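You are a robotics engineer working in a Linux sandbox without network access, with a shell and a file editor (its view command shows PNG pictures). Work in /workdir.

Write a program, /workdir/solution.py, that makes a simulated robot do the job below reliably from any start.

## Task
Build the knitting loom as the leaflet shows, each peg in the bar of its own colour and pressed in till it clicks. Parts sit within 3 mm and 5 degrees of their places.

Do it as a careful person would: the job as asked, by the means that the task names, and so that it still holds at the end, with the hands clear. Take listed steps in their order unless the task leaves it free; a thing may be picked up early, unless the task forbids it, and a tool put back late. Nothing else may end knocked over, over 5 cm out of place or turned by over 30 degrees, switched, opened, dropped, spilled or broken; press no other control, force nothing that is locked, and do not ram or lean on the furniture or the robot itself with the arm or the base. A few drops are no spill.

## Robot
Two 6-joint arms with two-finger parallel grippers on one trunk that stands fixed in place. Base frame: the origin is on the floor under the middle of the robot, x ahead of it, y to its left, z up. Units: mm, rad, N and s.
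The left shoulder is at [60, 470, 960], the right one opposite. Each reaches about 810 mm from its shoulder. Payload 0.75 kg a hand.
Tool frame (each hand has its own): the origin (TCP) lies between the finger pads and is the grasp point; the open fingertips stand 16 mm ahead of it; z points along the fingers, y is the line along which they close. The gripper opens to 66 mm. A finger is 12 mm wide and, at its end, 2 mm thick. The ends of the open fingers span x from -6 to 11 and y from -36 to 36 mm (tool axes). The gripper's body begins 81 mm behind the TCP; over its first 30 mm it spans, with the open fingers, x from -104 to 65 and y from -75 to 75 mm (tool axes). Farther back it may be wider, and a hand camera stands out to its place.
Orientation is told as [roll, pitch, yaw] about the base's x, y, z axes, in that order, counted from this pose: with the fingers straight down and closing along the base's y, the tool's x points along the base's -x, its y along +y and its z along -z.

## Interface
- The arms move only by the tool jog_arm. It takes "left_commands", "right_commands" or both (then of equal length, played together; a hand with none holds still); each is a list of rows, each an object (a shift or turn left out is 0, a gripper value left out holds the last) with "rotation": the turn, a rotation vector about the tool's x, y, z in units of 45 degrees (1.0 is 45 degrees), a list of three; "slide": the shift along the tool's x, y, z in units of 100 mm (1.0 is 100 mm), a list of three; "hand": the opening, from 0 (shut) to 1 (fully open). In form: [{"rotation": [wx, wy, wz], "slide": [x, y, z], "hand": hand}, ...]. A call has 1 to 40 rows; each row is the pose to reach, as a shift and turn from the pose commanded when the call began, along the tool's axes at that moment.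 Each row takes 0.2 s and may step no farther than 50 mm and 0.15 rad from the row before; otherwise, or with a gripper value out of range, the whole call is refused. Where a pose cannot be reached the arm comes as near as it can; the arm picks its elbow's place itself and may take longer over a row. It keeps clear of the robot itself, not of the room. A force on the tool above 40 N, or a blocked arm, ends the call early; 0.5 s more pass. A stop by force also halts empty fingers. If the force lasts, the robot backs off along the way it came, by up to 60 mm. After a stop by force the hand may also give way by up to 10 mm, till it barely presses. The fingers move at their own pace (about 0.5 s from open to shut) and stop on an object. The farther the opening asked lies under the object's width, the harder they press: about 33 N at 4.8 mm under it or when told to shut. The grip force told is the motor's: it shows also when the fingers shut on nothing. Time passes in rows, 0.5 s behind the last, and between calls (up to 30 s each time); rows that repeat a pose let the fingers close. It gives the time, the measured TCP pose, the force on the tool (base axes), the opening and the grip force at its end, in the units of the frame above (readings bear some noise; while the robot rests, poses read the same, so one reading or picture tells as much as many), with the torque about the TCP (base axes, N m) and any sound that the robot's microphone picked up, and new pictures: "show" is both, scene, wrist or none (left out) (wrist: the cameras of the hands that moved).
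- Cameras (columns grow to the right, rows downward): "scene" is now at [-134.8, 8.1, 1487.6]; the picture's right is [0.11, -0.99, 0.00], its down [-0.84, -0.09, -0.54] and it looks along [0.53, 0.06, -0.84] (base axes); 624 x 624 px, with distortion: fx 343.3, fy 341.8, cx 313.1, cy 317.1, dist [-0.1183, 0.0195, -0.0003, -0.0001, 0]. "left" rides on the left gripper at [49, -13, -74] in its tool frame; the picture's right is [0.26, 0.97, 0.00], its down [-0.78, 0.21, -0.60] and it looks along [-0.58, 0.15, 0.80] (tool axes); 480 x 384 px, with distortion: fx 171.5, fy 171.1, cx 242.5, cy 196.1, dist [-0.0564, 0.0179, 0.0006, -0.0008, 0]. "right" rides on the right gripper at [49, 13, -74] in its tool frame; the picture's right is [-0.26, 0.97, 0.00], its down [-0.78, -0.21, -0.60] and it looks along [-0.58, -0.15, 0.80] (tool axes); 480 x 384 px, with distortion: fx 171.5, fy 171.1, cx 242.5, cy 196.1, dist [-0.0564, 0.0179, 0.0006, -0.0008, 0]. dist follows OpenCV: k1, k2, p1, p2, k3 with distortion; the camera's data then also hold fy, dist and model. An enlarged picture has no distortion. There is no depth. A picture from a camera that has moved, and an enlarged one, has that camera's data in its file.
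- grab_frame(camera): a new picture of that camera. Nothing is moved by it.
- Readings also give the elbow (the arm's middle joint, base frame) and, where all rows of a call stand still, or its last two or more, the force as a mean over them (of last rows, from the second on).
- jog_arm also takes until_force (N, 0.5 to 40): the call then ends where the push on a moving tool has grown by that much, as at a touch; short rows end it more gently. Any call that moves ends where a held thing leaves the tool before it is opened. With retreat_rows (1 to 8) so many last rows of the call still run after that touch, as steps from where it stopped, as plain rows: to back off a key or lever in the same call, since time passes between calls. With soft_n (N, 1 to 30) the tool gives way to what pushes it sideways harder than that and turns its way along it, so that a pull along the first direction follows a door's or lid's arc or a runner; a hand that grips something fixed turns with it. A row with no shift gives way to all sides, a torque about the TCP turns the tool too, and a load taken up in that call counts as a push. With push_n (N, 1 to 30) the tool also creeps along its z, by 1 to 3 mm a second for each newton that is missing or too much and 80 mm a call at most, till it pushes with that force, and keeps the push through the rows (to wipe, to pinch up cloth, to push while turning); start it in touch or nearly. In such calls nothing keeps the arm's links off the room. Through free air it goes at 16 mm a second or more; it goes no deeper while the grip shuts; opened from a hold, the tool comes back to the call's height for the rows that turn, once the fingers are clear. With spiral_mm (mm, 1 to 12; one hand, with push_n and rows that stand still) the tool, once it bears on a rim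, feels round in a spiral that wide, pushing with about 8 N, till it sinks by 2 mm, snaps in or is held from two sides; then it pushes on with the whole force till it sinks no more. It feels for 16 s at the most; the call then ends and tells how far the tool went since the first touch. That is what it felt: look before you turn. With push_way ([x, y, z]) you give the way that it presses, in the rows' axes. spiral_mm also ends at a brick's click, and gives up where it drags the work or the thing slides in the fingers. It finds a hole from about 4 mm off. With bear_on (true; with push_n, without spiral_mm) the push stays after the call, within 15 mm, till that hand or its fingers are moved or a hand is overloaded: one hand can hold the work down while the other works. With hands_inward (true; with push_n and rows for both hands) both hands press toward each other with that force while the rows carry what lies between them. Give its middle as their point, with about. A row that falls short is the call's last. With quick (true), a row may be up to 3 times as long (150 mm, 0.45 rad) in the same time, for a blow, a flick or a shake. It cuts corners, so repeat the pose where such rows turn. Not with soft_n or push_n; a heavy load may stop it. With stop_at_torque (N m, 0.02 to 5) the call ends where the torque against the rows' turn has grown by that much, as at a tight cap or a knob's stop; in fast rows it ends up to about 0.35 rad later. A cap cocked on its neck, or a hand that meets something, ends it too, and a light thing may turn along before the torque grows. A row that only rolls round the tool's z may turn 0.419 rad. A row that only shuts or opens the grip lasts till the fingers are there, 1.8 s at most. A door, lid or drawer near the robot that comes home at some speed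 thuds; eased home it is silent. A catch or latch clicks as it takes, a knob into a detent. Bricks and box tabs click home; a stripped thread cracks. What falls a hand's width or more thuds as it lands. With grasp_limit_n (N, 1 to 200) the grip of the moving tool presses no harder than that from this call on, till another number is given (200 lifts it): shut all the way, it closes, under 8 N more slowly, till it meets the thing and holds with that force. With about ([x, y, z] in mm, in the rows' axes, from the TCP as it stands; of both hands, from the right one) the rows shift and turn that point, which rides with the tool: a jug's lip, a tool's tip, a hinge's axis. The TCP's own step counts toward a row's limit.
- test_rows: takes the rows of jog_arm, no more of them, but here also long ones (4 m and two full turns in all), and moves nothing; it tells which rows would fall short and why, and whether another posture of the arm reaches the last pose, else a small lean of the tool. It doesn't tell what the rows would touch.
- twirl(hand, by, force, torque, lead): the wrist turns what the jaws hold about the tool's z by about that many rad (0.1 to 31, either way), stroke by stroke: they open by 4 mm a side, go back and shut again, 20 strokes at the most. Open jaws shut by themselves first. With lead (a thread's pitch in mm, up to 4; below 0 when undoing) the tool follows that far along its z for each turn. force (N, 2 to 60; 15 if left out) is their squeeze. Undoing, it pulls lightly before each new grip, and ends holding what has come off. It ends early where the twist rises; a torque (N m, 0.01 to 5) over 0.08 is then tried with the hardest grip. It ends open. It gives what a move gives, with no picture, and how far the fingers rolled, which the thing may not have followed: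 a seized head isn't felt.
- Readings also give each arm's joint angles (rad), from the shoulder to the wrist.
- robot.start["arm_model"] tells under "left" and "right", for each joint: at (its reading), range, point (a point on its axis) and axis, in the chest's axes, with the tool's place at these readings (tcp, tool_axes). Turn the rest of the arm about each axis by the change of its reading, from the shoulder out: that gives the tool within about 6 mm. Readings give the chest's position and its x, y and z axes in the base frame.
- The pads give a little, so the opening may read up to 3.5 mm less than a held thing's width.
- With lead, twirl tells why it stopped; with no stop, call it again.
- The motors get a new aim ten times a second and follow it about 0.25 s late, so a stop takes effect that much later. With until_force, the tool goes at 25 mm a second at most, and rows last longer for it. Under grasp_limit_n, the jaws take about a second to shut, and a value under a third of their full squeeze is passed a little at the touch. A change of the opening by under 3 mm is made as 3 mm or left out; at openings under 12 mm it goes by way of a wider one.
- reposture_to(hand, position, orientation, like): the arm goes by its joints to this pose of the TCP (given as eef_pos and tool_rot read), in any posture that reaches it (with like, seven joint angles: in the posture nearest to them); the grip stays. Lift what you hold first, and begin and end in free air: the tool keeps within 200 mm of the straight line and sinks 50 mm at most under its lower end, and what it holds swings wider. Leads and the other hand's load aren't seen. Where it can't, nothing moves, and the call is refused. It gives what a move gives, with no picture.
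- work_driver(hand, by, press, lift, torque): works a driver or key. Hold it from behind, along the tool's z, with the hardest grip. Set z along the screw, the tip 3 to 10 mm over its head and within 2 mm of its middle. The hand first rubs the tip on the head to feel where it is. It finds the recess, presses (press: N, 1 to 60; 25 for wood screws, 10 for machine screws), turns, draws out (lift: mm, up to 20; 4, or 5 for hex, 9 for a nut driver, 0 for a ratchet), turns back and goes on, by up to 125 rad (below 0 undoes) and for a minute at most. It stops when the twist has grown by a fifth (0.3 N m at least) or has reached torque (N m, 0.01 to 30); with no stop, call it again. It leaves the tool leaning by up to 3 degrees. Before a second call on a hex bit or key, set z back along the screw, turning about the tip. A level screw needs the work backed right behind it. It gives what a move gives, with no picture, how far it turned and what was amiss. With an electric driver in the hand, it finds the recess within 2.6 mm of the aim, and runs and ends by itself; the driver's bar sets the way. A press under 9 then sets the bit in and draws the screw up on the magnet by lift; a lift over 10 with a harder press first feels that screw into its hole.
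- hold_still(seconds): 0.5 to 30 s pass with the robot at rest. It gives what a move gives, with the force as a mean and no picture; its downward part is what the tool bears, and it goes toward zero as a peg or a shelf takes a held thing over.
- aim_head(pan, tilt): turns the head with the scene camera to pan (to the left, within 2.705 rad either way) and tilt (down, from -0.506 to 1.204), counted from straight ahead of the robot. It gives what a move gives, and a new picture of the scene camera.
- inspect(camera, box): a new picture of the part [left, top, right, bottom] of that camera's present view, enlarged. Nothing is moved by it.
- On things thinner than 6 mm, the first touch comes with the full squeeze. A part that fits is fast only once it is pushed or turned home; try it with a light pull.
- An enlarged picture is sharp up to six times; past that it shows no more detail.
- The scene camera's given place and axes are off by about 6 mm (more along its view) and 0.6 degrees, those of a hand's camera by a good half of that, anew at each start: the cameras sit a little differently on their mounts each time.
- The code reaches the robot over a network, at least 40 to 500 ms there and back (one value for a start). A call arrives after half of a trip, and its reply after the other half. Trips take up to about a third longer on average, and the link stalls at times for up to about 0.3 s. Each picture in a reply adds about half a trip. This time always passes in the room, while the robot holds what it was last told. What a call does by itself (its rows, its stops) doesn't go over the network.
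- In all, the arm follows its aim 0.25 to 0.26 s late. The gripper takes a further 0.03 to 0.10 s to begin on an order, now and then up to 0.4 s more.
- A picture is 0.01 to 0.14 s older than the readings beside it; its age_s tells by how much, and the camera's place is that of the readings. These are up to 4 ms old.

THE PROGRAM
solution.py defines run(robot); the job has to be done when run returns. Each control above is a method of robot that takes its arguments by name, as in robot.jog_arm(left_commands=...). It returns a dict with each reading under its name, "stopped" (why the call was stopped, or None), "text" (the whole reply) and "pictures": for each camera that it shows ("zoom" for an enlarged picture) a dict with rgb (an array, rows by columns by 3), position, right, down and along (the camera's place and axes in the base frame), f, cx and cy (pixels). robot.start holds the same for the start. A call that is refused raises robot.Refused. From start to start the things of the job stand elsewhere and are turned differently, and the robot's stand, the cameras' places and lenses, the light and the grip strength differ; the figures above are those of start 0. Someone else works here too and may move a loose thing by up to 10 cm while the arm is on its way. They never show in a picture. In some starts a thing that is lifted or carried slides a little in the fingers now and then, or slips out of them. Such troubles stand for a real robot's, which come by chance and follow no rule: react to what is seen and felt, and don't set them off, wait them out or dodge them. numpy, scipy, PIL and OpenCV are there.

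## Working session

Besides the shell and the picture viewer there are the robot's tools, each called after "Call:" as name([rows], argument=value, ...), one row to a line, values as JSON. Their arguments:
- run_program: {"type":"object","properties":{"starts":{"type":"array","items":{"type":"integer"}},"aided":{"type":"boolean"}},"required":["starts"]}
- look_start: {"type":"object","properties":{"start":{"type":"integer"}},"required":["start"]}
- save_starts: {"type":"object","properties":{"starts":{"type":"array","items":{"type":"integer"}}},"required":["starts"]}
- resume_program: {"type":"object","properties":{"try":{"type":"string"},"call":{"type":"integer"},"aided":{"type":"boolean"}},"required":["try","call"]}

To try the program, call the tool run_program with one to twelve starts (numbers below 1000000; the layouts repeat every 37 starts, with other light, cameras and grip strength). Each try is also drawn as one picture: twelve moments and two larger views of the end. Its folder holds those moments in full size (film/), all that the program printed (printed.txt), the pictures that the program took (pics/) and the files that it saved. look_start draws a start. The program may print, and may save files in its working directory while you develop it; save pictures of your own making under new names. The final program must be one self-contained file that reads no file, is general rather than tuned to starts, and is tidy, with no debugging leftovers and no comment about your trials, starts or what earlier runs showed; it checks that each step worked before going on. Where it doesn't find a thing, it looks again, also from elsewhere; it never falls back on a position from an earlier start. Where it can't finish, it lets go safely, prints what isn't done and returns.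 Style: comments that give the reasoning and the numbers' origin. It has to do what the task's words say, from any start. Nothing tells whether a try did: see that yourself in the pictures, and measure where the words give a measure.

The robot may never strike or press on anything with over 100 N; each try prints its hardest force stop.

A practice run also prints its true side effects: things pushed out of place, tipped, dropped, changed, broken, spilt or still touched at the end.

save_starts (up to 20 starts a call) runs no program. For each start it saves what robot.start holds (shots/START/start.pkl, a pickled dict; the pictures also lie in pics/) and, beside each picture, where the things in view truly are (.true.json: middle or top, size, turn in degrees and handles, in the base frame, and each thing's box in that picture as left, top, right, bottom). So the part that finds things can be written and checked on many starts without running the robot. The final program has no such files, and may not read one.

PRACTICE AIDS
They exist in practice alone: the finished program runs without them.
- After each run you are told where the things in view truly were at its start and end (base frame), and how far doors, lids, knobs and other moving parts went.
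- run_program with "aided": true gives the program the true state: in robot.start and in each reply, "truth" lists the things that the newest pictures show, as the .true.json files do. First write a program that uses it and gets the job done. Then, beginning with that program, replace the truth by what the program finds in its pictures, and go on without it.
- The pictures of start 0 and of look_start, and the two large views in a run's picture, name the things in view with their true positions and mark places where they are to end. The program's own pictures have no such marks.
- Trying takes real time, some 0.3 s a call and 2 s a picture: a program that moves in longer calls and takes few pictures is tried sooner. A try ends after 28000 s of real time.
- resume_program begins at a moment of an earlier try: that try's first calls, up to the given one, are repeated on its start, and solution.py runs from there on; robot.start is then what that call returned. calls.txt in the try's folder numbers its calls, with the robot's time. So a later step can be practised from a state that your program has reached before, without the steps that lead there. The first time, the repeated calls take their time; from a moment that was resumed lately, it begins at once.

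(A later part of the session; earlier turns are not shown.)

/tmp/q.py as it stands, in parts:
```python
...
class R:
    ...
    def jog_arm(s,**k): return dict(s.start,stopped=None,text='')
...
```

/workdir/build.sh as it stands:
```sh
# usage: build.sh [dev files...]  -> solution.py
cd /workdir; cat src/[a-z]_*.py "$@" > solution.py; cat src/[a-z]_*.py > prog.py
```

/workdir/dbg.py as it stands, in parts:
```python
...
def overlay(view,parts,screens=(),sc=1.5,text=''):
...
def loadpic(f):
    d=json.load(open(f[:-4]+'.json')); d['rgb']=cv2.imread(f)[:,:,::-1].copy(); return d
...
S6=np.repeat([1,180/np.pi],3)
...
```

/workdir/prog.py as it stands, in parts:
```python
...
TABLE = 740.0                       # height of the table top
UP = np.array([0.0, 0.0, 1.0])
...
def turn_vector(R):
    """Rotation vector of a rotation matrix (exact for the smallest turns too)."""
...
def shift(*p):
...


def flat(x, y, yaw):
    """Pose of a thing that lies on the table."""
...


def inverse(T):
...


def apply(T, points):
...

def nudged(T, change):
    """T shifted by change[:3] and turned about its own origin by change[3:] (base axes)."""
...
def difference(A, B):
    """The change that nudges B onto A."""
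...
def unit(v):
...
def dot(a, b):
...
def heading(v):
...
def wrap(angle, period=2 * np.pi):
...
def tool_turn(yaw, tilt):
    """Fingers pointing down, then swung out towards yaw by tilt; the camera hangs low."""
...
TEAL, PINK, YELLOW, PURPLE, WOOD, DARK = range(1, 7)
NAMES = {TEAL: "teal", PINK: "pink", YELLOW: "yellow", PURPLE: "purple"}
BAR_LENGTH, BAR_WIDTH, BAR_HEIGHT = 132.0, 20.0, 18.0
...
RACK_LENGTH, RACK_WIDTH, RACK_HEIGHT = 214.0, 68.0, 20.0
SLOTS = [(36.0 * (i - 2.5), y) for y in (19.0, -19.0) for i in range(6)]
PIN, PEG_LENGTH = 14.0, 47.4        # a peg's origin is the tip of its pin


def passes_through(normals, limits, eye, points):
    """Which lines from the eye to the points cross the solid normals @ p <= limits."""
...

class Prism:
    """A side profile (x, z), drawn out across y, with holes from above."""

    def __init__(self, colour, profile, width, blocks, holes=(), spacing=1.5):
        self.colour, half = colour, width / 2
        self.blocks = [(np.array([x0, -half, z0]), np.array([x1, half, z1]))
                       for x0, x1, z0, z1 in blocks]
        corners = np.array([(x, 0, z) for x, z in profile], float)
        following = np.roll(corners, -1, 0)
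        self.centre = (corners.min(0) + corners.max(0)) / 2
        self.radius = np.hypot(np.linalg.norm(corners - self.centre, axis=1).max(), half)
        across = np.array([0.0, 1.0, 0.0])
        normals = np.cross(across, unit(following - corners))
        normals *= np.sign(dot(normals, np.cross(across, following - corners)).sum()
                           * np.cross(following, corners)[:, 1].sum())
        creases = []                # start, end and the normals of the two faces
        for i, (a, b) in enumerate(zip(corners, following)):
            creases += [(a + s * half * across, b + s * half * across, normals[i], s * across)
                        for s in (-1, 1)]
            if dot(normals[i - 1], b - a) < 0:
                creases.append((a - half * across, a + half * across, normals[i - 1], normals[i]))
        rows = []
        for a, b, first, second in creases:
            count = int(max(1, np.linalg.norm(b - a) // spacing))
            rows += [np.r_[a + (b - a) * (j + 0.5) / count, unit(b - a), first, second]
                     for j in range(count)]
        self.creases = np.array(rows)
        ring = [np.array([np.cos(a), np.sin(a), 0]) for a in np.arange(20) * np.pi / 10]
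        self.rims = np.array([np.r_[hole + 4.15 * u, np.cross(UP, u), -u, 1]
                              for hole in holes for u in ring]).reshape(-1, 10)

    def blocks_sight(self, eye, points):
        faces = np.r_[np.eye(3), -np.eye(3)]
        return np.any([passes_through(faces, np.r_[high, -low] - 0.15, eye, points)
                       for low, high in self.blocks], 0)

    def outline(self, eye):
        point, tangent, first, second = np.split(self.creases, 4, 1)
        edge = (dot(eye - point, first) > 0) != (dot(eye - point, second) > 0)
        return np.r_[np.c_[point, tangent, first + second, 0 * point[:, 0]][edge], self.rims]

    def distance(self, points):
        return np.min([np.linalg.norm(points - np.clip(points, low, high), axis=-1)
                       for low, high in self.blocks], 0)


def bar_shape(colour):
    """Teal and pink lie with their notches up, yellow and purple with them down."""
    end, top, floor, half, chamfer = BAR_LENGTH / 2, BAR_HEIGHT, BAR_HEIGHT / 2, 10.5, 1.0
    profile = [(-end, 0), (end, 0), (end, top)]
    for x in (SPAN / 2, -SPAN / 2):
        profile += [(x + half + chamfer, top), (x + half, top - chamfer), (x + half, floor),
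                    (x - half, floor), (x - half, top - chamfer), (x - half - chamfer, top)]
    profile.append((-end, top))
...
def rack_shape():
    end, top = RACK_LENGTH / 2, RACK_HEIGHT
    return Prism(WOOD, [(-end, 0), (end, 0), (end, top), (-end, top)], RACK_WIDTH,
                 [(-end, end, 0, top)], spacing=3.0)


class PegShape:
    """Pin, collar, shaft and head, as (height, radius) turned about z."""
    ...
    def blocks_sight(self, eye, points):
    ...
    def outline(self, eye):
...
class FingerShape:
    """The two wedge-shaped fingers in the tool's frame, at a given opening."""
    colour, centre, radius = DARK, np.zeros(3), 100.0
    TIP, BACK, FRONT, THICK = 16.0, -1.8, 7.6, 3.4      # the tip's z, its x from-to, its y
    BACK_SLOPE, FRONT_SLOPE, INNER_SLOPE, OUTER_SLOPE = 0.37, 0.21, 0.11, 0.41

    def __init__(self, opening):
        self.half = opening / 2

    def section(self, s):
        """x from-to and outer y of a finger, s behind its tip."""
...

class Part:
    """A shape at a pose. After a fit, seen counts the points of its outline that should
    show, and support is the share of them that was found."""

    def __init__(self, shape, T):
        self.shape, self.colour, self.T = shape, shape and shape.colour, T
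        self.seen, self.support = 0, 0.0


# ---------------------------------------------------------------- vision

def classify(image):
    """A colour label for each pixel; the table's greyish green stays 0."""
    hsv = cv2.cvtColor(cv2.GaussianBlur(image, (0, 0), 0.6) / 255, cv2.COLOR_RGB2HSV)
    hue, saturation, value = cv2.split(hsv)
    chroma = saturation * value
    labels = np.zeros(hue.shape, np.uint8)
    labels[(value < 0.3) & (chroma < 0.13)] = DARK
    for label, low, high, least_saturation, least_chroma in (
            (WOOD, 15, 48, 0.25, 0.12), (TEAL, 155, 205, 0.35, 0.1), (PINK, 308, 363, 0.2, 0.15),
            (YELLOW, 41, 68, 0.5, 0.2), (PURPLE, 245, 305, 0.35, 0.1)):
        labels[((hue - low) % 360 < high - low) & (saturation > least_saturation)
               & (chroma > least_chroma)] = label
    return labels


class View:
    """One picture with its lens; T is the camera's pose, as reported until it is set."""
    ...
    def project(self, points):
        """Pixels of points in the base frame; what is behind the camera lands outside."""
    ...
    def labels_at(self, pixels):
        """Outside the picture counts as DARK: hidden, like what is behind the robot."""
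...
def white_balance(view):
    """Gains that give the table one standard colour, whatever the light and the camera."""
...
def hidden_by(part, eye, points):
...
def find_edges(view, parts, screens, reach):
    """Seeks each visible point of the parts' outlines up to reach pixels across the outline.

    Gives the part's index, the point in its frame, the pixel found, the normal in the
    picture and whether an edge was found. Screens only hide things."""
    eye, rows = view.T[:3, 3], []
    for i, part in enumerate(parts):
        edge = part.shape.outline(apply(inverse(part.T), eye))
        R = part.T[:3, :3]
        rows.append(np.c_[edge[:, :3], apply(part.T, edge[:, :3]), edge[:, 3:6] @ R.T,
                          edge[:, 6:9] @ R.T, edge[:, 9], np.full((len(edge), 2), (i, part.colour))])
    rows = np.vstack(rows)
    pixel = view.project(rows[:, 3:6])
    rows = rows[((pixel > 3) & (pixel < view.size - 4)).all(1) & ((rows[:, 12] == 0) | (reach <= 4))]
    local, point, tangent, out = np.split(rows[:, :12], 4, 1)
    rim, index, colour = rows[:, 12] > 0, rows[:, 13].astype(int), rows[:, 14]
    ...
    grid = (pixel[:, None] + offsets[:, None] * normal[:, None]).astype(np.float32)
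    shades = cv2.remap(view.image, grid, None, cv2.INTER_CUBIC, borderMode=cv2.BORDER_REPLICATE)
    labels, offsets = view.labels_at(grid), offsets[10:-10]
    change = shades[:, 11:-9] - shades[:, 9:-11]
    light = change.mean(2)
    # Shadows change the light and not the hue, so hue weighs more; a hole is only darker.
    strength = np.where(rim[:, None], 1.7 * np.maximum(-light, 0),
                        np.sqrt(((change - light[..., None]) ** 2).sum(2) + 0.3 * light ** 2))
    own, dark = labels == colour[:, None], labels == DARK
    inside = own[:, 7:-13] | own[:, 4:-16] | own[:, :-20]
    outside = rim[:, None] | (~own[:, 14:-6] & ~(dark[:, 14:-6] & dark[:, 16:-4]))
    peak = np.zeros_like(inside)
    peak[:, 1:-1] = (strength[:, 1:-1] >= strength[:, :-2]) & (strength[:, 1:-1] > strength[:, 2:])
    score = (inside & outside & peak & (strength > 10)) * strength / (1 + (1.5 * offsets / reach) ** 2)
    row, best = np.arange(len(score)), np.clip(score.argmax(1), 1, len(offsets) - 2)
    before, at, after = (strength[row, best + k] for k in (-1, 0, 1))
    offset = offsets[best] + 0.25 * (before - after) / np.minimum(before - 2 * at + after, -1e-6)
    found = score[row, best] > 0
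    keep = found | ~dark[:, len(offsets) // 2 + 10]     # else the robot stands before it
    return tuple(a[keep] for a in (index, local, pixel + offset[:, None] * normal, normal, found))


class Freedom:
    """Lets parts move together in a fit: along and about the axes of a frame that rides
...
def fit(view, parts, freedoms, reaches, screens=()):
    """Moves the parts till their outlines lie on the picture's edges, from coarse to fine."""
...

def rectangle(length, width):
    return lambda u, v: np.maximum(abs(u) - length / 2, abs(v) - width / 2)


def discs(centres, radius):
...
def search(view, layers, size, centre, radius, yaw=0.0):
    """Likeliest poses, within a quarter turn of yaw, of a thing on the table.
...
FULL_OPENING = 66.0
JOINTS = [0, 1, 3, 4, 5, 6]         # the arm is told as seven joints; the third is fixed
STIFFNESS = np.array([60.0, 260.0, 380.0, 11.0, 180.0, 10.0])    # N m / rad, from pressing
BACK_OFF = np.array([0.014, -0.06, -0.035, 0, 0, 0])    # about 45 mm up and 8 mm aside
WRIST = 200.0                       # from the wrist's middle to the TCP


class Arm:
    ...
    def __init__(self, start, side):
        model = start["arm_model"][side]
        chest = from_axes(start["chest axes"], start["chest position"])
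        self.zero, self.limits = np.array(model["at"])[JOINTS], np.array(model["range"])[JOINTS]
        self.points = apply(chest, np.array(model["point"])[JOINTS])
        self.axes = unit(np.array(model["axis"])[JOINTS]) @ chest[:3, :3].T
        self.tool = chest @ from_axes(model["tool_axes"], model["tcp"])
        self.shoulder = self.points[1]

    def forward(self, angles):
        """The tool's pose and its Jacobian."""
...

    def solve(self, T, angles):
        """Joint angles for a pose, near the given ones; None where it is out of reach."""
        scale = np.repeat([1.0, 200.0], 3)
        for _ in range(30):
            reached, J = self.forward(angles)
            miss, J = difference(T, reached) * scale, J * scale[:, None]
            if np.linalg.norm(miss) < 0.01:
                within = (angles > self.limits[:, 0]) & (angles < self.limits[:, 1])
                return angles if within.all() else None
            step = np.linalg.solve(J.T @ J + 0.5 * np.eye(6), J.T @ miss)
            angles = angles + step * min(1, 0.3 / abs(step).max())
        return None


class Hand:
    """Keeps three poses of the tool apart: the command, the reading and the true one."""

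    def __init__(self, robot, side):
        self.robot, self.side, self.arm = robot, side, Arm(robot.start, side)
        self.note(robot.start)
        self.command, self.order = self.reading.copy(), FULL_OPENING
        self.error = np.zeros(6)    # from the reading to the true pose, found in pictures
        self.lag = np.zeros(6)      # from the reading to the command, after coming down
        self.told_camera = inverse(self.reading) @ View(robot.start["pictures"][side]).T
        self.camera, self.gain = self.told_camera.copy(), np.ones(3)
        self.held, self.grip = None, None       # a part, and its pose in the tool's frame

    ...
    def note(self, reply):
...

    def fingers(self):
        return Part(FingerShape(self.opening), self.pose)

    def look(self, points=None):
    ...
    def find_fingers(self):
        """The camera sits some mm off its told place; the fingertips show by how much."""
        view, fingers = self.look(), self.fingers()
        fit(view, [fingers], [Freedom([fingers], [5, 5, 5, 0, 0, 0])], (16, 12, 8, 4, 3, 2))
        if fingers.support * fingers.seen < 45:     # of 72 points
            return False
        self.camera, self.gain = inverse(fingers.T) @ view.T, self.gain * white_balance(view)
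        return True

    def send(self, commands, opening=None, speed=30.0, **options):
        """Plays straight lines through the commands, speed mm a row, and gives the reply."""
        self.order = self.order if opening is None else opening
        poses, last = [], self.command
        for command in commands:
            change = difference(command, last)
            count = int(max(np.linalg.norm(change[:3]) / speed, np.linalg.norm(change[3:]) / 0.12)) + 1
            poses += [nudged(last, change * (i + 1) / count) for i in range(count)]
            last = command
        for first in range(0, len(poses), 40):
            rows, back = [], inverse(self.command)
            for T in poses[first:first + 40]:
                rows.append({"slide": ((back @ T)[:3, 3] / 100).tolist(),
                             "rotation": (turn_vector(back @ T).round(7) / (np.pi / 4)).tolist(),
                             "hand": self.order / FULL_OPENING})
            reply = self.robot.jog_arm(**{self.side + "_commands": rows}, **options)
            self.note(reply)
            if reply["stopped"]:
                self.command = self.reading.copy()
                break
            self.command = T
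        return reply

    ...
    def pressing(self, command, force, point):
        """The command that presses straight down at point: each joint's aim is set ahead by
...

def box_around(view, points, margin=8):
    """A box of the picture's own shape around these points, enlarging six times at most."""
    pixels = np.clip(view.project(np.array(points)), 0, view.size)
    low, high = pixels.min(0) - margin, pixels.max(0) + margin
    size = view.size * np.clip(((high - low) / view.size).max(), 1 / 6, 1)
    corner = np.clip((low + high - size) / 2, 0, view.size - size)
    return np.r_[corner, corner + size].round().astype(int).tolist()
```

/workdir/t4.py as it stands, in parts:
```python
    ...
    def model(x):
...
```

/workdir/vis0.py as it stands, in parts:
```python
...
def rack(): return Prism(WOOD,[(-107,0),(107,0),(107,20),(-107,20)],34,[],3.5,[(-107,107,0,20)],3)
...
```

```bash
cd /workdir
python - <<'E'
import re
s=open('src/b_shapes.py').read()
s=s.replace('''    def distance(self, points):
        z = np.clip(points[..., 2], 0, PEG_LENGTH)
        radius = np.where(z > 38, 6.5, np.where(z > PIN, 5.5, 4.0))
        outside = np.maximum(np.hypot(points[..., 0], points[..., 1]) - radius, 0)
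        return np.hypot(outside, points[..., 2] - z)
''','''    def distance(self, points):
        """Signed, to a cylinder as wide as the head."""
        return signed_distance(np.stack([np.hypot(points[..., 0], points[..., 1]) - 6.5,
                                         abs(points[..., 2] - PEG_LENGTH / 2) - PEG_LENGTH / 2], -1))
''')
s=s.replace('''        return np.min([np.linalg.norm(points - np.clip(points, low, high), axis=-1)
                       for low, high in self.blocks], 0)
''','''        return np.min([signed_distance(np.maximum(low - points, points - high))
                       for low, high in self.blocks], 0)
''')
s=s.replace('''class Prism:''','''def signed_distance(beyond):
    """From how far a point lies beyond a solid's faces in each direction; below 0 inside."""
    return np.linalg.norm(np.maximum(beyond, 0), axis=-1) + np.minimum(beyond.max(-1), 0)


class Prism:''')
s=s.replace('''        normals *= np.sign(dot(normals, np.cross(across, following - corners)).sum()
                           * np.cross(following, corners)[:, 1].sum())
''','''        normals *= np.sign(np.cross(following, corners)[:, 1].sum())    # point them outward
''')
s=s.replace("[(-end, end, 0, top)], spacing=3.0)","[(-end, end, 0, top)], [np.array([x, y, top]) for x, y in SLOTS], 3.0)")
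i=s.index("    def blocks_sight(self, eye, points):\n        faces = np.array([(0, 0, 1)"); j=s.index("    def outline(self, eye):\n        (back")
s=s[:i]+'''    def blocks_sight(self, eye, points):
        wedge = np.array([(0, 0, 1), (0, -1, 0), (-1, 0, self.BACK_SLOPE),
                          (1, 0, self.FRONT_SLOPE), (0, 1, self.OUTER_SLOPE)])
        back, front, outer = self.section(self.TIP)
        root = np.r_[np.eye(3), -np.eye(3)]     # the bulge where a finger is mounted
        solids = ((wedge, np.array([self.TIP, -self.half, -back, front, outer]) - 0.2),
                  (root, np.array([29, self.half + 31, -43, 35, -self.half - 3, 90])))
        return np.any([passes_through(faces * (1, s, 1), limits, eye, points)
                       for faces, limits in solids for s in (-1, 1)], 0)

    def surface(self):
        """Points on the fingers, the camera and the gripper's body, to test for room."""
        points = []
        for s in np.arange(0, 81, 4):
            back, front, outer = self.section(s)
            inner = self.half + self.INNER_SLOPE * s
            points += [(x, sign * y, self.TIP - s) for x in np.linspace(back, front, 4)
                       for y in np.linspace(inner, outer, 4) for sign in (-1, 1)]
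        points += [(x, y, -81) for x in np.linspace(-104, 65, 15) for y in np.linspace(-75, 75, 13)]
        return np.array(points + [(x, y, -70) for x in (40, 50, 60) for y in range(-30, 31, 10)])

'''+s[j:]
s=s.replace("colour, centre, radius = DARK, np.zeros(3), 100.0","colour, centre, radius = DARK, np.zeros(3), 150.0")
i=s.index("class Part:")
s=s[:i]+'''class Part:
    """A shape at a pose. After a fit, seen counts the points of its outline that should
    show, and support is the share of them that was found."""

    def __init__(self, shape, T):
        self.shape, self.colour, self.T = shape, shape and shape.colour, T
        self.seen, self.support = 0, 0.0
        self.host = None            # the part that it stands in or is joined to

    @property
    def root(self):
        return self.host.root if self.host else self

    @property
    def middle(self):
        return apply(self.T, self.shape.centre)

    @property
    def name(self):
        kind = "peg" if isinstance(self.shape, PegShape) else "bar"
        return f"{NAMES[self.colour]} {kind}" if self.colour in NAMES else "rack"

    def distance(self, points):
        return self.shape.distance(apply(inverse(self.T), points))


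'''
open('src/b_shapes.py','w').write(s)

s=open('src/c_vision.py').read()
s=s.replace("""    outside = rim[:, None] | (~own[:, 14:-6] & ~(dark[:, 14:-6] & dark[:, 16:-4]))
""","""    outside = rim[:, None] | ~own[:, 14:-6]
""").replace("    own, dark = labels == colour[:, None], labels == DARK\n","    own = labels == colour[:, None]\n")
s=s.replace("""    keep = found | ~dark[:, len(offsets) // 2 + 10]     # else the robot stands before it
    return tuple(a[keep] for a in (index, local, pixel + offset[:, None] * normal, normal, found))
""","""    offset *= found
    # Where a finger begins just beyond the edge, it may be the finger's own.
    stride = 0.1 / dot(normal, view.project(point + 0.1 * side) - pixel)
    keep = np.ones(len(point), bool)
    for screen in screens:
        keep &= ~hidden_by(screen, eye, point + side * (stride * (offset + 2))[:, None])
    return tuple(a[keep] for a in (index, local, pixel + offset[:, None] * normal, normal, found))
""")
i=s.index("    for i, part in enumerate(parts):\n        part.seen"); j=s.index("def rectangle")
s=s[:i]+'''    # A bar that has slid lengthwise still fits along its sides, so support is taken in the
    # direction of the picture where it is worst. A fit means within 1 pixel or 0.35 mm.
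    fits = found & (abs(miss) < np.maximum(1.0, 0.35 * np.linalg.norm(gradients, axis=1)))
    for i, part in enumerate(parts):
        shown, good = normal[index == i], normal[(index == i) & fits]
        part.seen = len(shown)
        part.support = np.linalg.eigvals(np.linalg.solve(shown.T @ shown + np.eye(2),
                                                         good.T @ good + 0.5 * np.eye(2))).real.min()


'''+s[j:]
s=s.replace('''def rectangle(length, width):
    return lambda u, v: np.maximum(abs(u) - length / 2, abs(v) - width / 2)
''','''def rectangle(length, width, T=np.eye(4)):
    def beyond(u, v):
        local = apply(inverse(T), np.dstack([u, v, 0 * u]))
        return np.maximum(abs(local[..., 0]) - length / 2, abs(local[..., 1]) - width / 2)
    return beyond
''')
open('src/c_vision.py','w').write(s)

s=open('src/d_hand.py').read()
s=s.replace('''BACK_OFF = np.array([0.014, -0.06, -0.035, 0, 0, 0])    # about 45 mm up and 8 mm aside
WRIST = 200.0                       # from the wrist's middle to the TCP
''','''WRIST = (0.0, 0.0, -200.0)          # the wrist's middle in the tool's frame
UPPER_ARM, FOREARM = 306.0, 300.0
STRETCH = 592.0                     # shoulder to wrist, at the most; the elbow is straight at 606


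class Trouble(Exception):
    """A step did not go as it should."""
''')
s=s.replace('''class Hand:
''','''    def strain(self, T):
        """How awkward a pose is. With the elbow or the wrist nearly straight, small errors
        swing the joints widely; the tool's roll ends half a turn from straight ahead."""
        line = apply(T, WRIST) - self.shoulder
        span, out = np.linalg.norm(line), unit(line * (1, 1, 0))
        if span > STRETCH or abs(self.roll(T)) > 2.0:
            return np.inf
        pitch = np.arcsin(line[2] / span) - np.arccos(
            (FOREARM ** 2 + span ** 2 - UPPER_ARM ** 2) / (2 * FOREARM * span))
        bend = np.arccos(T[:3, 2] @ (out * np.cos(pitch) + UP * np.sin(pitch)))
        return (max(span - 500, 0) / 40) ** 2 + (max(0.45 - bend, 0) / 0.15) ** 2

    def roll(self, T):
        """The tool's heading, counted from the arm's own."""
        return wrap(heading(np.cross(T[:3, 1], UP)) - heading(T[:3, 3] - self.shoulder))

    def drawn_in(self, T):
        """The pose, shifted towards the shoulder as far as is needed to reach it."""
        line = apply(T, WRIST) - self.shoulder
        excess = np.hypot(*line[:2]) - np.sqrt(STRETCH ** 2 - line[2] ** 2)
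        return shift(-max(excess, 0) * unit(line * (1, 1, 0))) @ T


class Hand:
''').replace("        return None\n\n\n    def strain","        return None\n\n    def strain")
i=s.index("    def solve(self"); j=s.index("    def strain")
s=s[:i]+'''    def solve(self, T, angles):
        """Joint angles for a pose, near the given ones."""
        scale = np.repeat([1.0, 200.0], 3)
        for _ in range(40):
            reached, J = self.forward(angles)
            miss, J = difference(T, reached) * scale, J * scale[:, None]
            if np.linalg.norm(miss) < 0.01:
                break
            step = np.linalg.solve(J.T @ J + 0.5 * np.eye(6), J.T @ miss)
            angles = angles + step * min(1, 0.3 / abs(step).max())
        return angles

'''+s[j:]
s=s.replace('self.zero, self.limits = np.array(model["at"])[JOINTS], np.array(model["range"])[JOINTS]','self.zero = np.array(model["at"])[JOINTS]')
s=s.replace("""        self.held, self.grip = None, None""","""        self.slack = 0.04           # the shoulder's lag going down less that going up
        self.held, self.grip = None, None""")
s=s.replace("if fingers.support * fingers.seen < 45:     # of 72 points","if fingers.support < 0.6:")
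s=s.replace("    def fingers(self):\n        return Part(FingerShape(self.opening), self.pose)\n","    def fingers(self):\n        return Part(FingerShape(self.opening), self.pose)\n")
i=s.index("    def send(self"); j=s.index("def box_around")
s=s[:i]+'''    def send(self, commands, opening=None, speed=30.0, may_stop=False):
        """Plays straight lines through the commands, speed mm a row; gives what was heard."""
        self.order = self.order if opening is None else opening
        poses, last, heard = [], self.command, ""
        for command in commands:
            change = difference(command, last)
            count = int(max(np.linalg.norm(change[:3]) / speed, np.linalg.norm(change[3:]) / 0.12)) + 1
            poses += [nudged(last, change * (i + 1) / count) for i in range(count)]
            last = command
        for first in range(0, len(poses), 40):
            rows, back = [], inverse(self.command)
            for T in poses[first:first + 40]:
                rows.append({"slide": ((back @ T)[:3, 3] / 100).tolist(),
                             "rotation": (turn_vector(back @ T).round(7) / (np.pi / 4)).tolist(),
                             "hand": self.order / FULL_OPENING})
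            reply = self.robot.jog_arm(**{self.side + "_commands": rows})
            self.note(reply)
            heard += str(reply.get("heard", ""))
            self.command = self.reading.copy() if reply["stopped"] else T
            if reply["stopped"] and not may_stop:
                raise Trouble(reply["stopped"])
            if reply["stopped"]:
                break
        return heard

    def set_opening(self, opening):
        self.send([self.command] * 4, opening)

    def command_for(self, T):
        return nudged(nudged(T, -self.error), self.lag)

    def strain(self, T):
        return self.arm.strain(self.command_for(T))

    def with_joints(self, command, *change):
        """The command with the aims of its first joints changed."""
        change = np.pad(change, (0, 6 - len(change)))
        return self.arm.forward(self.arm.solve(command, self.angles) + change)[0]

    def shoulder_lag(self):
        return (self.arm.solve(self.command, self.angles) - self.arm.solve(self.reading, self.angles))[1]

    def travel(self, *poses, opening=None):
        """Through free air. The aim lies higher by the shoulder's slack, so that the hand
        never sags under these poses, and a wide turn goes by way of straight ahead."""
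        commands, last = [], self.command
        for T in poses:
            command = self.command_for(T)
            reach = (command[:3, 3] - self.arm.shoulder) * (1, 1, 0)
            command = self.arm.drawn_in(shift(self.slack * np.linalg.norm(reach) * UP) @ command)
            if abs(self.arm.roll(command) - self.arm.roll(last)) > 2.0:
                middle = (command[:3, 3] + last[:3, 3]) / 2
                commands.append(self.arm.drawn_in(
                    pose(tool_turn(heading(middle - self.arm.shoulder), 0.2), middle)))
            commands.append(command)
            last = command
        self.send(commands, opening)

    def come_down_to(self, T, straight=0.0):
        """Friction leaves each joint trailing its aim. Backing each of the big ones off by
        more than its slack first (some 45 mm up and 8 aside) makes that lag repeat to about
        0.4 mm. The first and last straight mm of the way are plumb."""
        command = self.command_for(T)
        top = shift(straight * UP) @ command
        away = apply(self.with_joints(top, 0.014, -self.slack - 0.02, -0.035), WRIST) - apply(top, WRIST)
        way = [shift(share * away) @ top for share in (1, 1, 1, 0.7, 0.45, 0.25, 0.12, 0.04, 0)]
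        if straight:
            way += [shift(z * UP) @ command for z in np.linspace(straight, 0, int(straight // 4) + 2)[1:]]
        if self.pose[2, 3] < T[2, 3] + straight / 2:
            way.insert(0, shift(straight * UP) @ self.with_joints(self.command, 0, -self.slack))
        self.send(way, speed=25.0)

    def lower(self, distance):
        self.send([shift(-distance * UP) @ self.command], speed=3.0)

    def rise(self, height):
        """Straight up. The shoulder's slack is taken up first: while it sticks, the wrist
        alone would follow and drag the fingers several mm sideways."""
        going_down, taut = self.shoulder_lag(), self.with_joints(self.command, 0, -self.slack)
        self.send([taut] + [shift(z * UP) @ taut for z in (3, 7, 12, 18) if z < height]
                  + [self.arm.drawn_in(shift(height * UP) @ taut)], speed=20.0)
        self.slack += np.clip(going_down - self.shoulder_lag() - self.slack, -0.01, 0.01) / 2

    def press(self, command, force, point):
        """Presses straight down at point: each joint's aim is set ahead by its share of the
        load. Merely aiming lower would push outward just as hard."""
        load = np.r_[-force * UP, np.cross(point - self.pose[:3, 3], -force * UP)]
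        loaded = self.with_joints(command, *(load @ self.arm.forward(self.angles)[1] / 1000 / STIFFNESS))
        return self.send([loaded] * 3, speed=4.0, may_stop=True)


'''+s[j:]
open('src/d_hand.py','w').write(s)
E
cat > src/e_bench.py <<'E'
# ---------------------------------------------------------------- what lies where

GOOD = 0.5                          # support above which a part counts as seen in its place
# Search reaches in pixels, and the spread of the camera's pose (mm, rad), by how much is known.
FIRST_LOOK = (36, 26, 18, 12, 8, 4, 2), 15.0, 0.06
AFTER_TRAVEL = (20, 12, 8, 4, 2), 5.0, 0.025
CLOSE_LOOK = (12, 7, 4, 2), 1.5, 0.006


class Head:
    """The scene camera, aimed at the work place."""
    held = None

    def __init__(self, robot):
        self.robot, self.error = robot, np.zeros(6)
        self.reading = shift(450, 50, TABLE)    # its errors are reckoned about this point

    @property
    def pose(self):
        return nudged(self.reading, self.error)

    def aim(self, pan):
        self.wide = View(self.robot.aim_head(pan=pan, tilt=0.9)["pictures"]["scene"])
        self.gain = white_balance(self.wide)

    def look(self, points):
        reply = self.robot.inspect(camera="scene", box=box_around(self.wide, points))
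        view = View(reply["pictures"]["zoom"], self.gain)
        view.T = self.pose @ inverse(self.reading) @ view.T
        return view


class Bench:
    """The parts as last seen, kept up to date from every picture."""

    def __init__(self):
        self.bars, self.rack, self.pegs, self.hands = {}, None, [], []
        self.table = None

    @property
    def parts(self):
        return [part for part in (*self.bars.values(), self.rack, *self.pegs) if part]

    def standing(self):
        return [part for part in self.parts if all(part is not hand.held for hand in self.hands)]

    def group(self, root):
        return [root] + [part for part in self.standing() if part.root is root and part is not root]

    def match(self, eye, view, focus, look):
        """Fits the camera and the parts to a picture. Nothing is changed unless all parts in
        focus are found; other things that don't fit keep their places."""
        reaches, distance, angle = look
        world, standing = Part(None, np.eye(4)), self.standing()
        freedoms = [Freedom([world] + standing, [distance] * 3 + [angle] * 3, shift(eye.pose[:3, 3]))]
        roots = [part for part in standing if not part.host]
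        for root in roots:
            freedoms.append(Freedom(self.group(root), [2, 2, 0, 0, 0, 0.025], shift(root.middle)))
        for part in standing:
            if part in self.pegs and part in focus:
                freedoms.append(Freedom([part], [0.4, 0.4, 1.5, 0.02, 0.02, 0]))
            elif part in self.bars.values() and (part.host or part.root is part and any(
                    bar.host is part for bar in self.bars.values())):
                play = [0.4, 0.4, 0, 0, 0, 0.006]       # of a bar in its notches
                freedoms.append(Freedom([part] + [p for p in self.pegs if p.host is part], play))
        parts, screens = list(standing), [] if isinstance(eye, Head) else [eye.fingers()]
        if eye.held:
            # Between the pads a part can slide and swivel, but hardly move across them.
            eye.held.T = eye.pose @ eye.grip
            parts.append(eye.held)
            give = np.array([1, 0.3, 1, 0.015, 0.04, 0.015]) * distance ** 0.5
            freedoms.append(Freedom([eye.held], give, eye.pose @ shift(PAD)))
        before = {part: part.T for part in parts}
        fit(view, parts, freedoms, reaches, screens)
        back = inverse(world.T)
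        found = all(part.seen >= 25 and part.support > GOOD for part in focus)
        for part in parts:
            part.T = back @ part.T if found else before[part]
        if not found:
            return False
        for root in roots:
            members = self.group(root)
            if sum(part.seen for part in members if part.support > GOOD) < 25:
                for part in members:
                    part.T = before[part]
        eye.error, view.T = difference(back @ eye.pose, eye.reading), back @ view.T
        if eye.held:
            eye.grip = inverse(eye.pose) @ eye.held.T
        return True

    def seek(self, view, root, centre, radius, screens=()):
        """Searches the picture for a thing that is not where it was, and moves it there."""
        members, back = self.group(root), inverse(root.T)
        if root is self.rack:
            slots = [(back @ peg.T)[:2, 3] for peg in members[1:]] if self.pegs else SLOTS
            layers = [([WOOD, *NAMES], TABLE + RACK_HEIGHT, rectangle(RACK_LENGTH, RACK_WIDTH), 8)]
            layers += [(list(NAMES), TABLE + 48, discs(slots, 6), 4)] if slots else []
        else:
            layers = [([bar.colour], TABLE + 10, rectangle(BAR_LENGTH, BAR_WIDTH, back @ bar.T), 8)
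                      for bar in members if bar not in self.pegs]
        size = BAR_LENGTH if len(members) == 1 and root is not self.rack else 240
        offsets, best = [back @ part.T for part in members], (GOOD, [part.T for part in members], False)
        for T in search(view, layers, size, centre, radius, heading(root.T[:3, 0])):
            for part, offset in zip(members, offsets):
                part.T = T @ offset
            fit(view, members, [Freedom(members, [8, 8, 3, 0.03, 0.03, 0.1])], (12, 8, 4, 2), screens)
            if root.seen >= 60 and root.support > best[0]:
                level = flat(*root.T[:2, 3], heading(root.T[:3, 0]))
                best = root.support, [level @ offset for offset in offsets], True
        for part, T in zip(members, best[1]):
            part.T = T
        return best[2]

    def observe(self, hand, focus, close=None, look=AFTER_TRAVEL):
        """Finds the parts in focus, and the one in the hand, in the hand's camera: in an
        enlarged picture about the points close, after a wide one where that is needed."""
        focus = list(focus) + ([hand.held] if hand.held else [])
        if close is not None and self.match(hand, hand.look(close), focus, CLOSE_LOOK):
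            return
        view = hand.look()
        if not (self.match(hand, view, focus, look) or self.match(hand, view, focus, FIRST_LOOK)):
            for root in {part.root for part in focus if part is not hand.held}:
                self.seek(view, root, root.middle, 140, [hand.fingers()])
            if not self.match(hand, view, focus, AFTER_TRAVEL):
                raise Trouble("cannot make out the " + " and the ".join(
                    part.name for part in focus if part.seen < 25 or part.support <= GOOD))
        if close is not None:
            self.match(hand, hand.look(close), focus, CLOSE_LOOK)

    def discover(self, view):
        """The first finding of the bars, the rack and the colours of its pegs."""
        self.bars = {colour: Part(bar_shape(colour), flat(0, 0, 0)) for colour in NAMES}
        self.rack, self.pegs = Part(rack_shape(), flat(0, 0, 0)), []
        if not all([self.seek(view, part, (460, 70), 290) for part in self.parts]):
            return False
        head = np.array([[(x, y, z) for x in (-3, 0, 3) for y in (-3, 0, 3) for z in (36, 42, 47)]])
        for x, y in SLOTS:
            T = self.rack.T @ shift(x, y, RACK_HEIGHT - PIN)
            votes = np.bincount(view.labels_at(view.project(apply(T, head))).ravel(), minlength=DARK)
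            self.pegs.append(Part(PegShape(max(NAMES, key=lambda colour: votes[colour])), T))
            self.pegs[-1].host = self.rack
        return [sum(peg.colour == colour for peg in self.pegs) for colour in NAMES] == [4, 4, 2, 2]

    def map_table(self, view):
        """How far each spot of the table is from its edge, the leaflet or another toy."""
        x, y = np.meshgrid(np.arange(150, 800, 4.0), np.arange(-250, 450, 4.0), indexing="ij")
        spots = np.dstack([x, y, 0 * x + TABLE])
        shades = cv2.remap(view.image, view.project(spots).astype(np.float32), None, cv2.INTER_LINEAR)
        red, green, blue = cv2.split(cv2.blur(shades, (2, 2)) + 1)
        bare = ((abs(red / green - 1) < 0.12) & (abs(blue / green - 0.87) < 0.12)
                & (green > 60) & (green < 205)).astype(np.uint8)
        covered = np.any([hidden_by(part, view.T[:3, 3], spots.reshape(-1, 3)) for part in self.parts], 0)
        bare |= cv2.dilate(covered.reshape(x.shape).astype(np.uint8), np.ones((5, 5)))
        bare = cv2.morphologyEx(bare, cv2.MORPH_CLOSE, np.ones((3, 3)))
        self.table = 4 * cv2.distanceTransform(np.pad(bare, 1), cv2.DIST_L2, 5)[1:-1, 1:-1]

    def room_on_table(self, points):
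        cell = np.clip((points[..., :2] - (150, -250)) // 4, 0, np.array(self.table.shape) - 1).astype(int)
        return self.table[cell[..., 0], cell[..., 1]]

    def room(self, points, ignore=()):
        """The least distance of the points from the table and the parts."""
        least = points[:, 2].min() - TABLE
        for part in self.standing():
            near = np.linalg.norm(points - part.middle, axis=1) < part.shape.radius + 10
            if part not in ignore and near.any():
                least = min(least, part.distance(points[near]).min())
        return least

    def height_over(self, start, end, width):
        """The top of whatever stands within width of the straight way from start to end."""
        way = np.linspace(start, end, 20) * (1, 1, 0)
        tops = [part.middle[2] + part.shape.centre[2] + 2 for part in self.standing()
                if part.distance(way + UP * part.middle[2]).min() < width]
        return max(tops, default=TABLE)


E
python - <<'E'
s=open('/workdir/src/b_shapes.py').read()
s=s.replace('''PIN, PEG_LENGTH = 14.0, 47.4        # a peg's origin is the tip of its pin
''','''PIN, PEG_LENGTH = 14.0, 47.4        # a peg's origin is the tip of its pin
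PAD = np.array([3.0, 0.0, 9.0])     # the middle of the fingertips' pads, in the tool's frame
''')
open('/workdir/src/b_shapes.py','w').write(s)
E
sh build.sh; cat > /tmp/q5.py <<'E'
exec(open('prog.py').read()); exec(open('dbg.py').read())
class R:
    def aim_head(s,**k): return {'pictures':{'scene':loadpic(sorted(glob.glob('runs/017_start0/pics/*scene.png'))[1])}}
    def inspect(s,**k): return {'pictures':{'zoom':loadpic(sorted(glob.glob('runs/017_start0/pics/*zoom.png'))[0])}}
h=Head(R()); h.aim(.1); v=h.look([(300,0,740)]); b=Bench(); t=time.time(); print(b.discover(v),time.time()-t); print(b.match(h,v,b.parts[:5],AFTER_TRAVEL),h.error*S6)
print([(p.name,p.seen,round(float(p.support),2)) for p in b.parts]); b.map_table(v)
m=np.clip(b.table*3,0,255).astype(np.uint8)[::-1,::-1]; m[b.table[::-1,::-1]>0]|=40
cv2.imwrite('m.png',np.hstack([overlay(v,b.parts,sc=1),cv2.cvtColor(cv2.resize(m,(670,624),interpolation=0),cv2.COLOR_GRAY2BGR)]))
print([(y,min([x for x in range(150,400,4) if b.room_on_table(np.array([x,y]))>0],default=0)) for y in(-100,0,100,200)])
E
python /tmp/q5.py
```

```text
False 4.030741214752197
False [0. 0. 0. 0. 0. 0.]
[('teal bar', 309, 0.99), ('pink bar', 315, 0.95), ('yellow bar', 321, 0.96), ('purple bar', 325, 0.92), ('rack', 0, 0.5)]
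[(-100, 150), (0, 150), (100, 150), (200, 254)]
```

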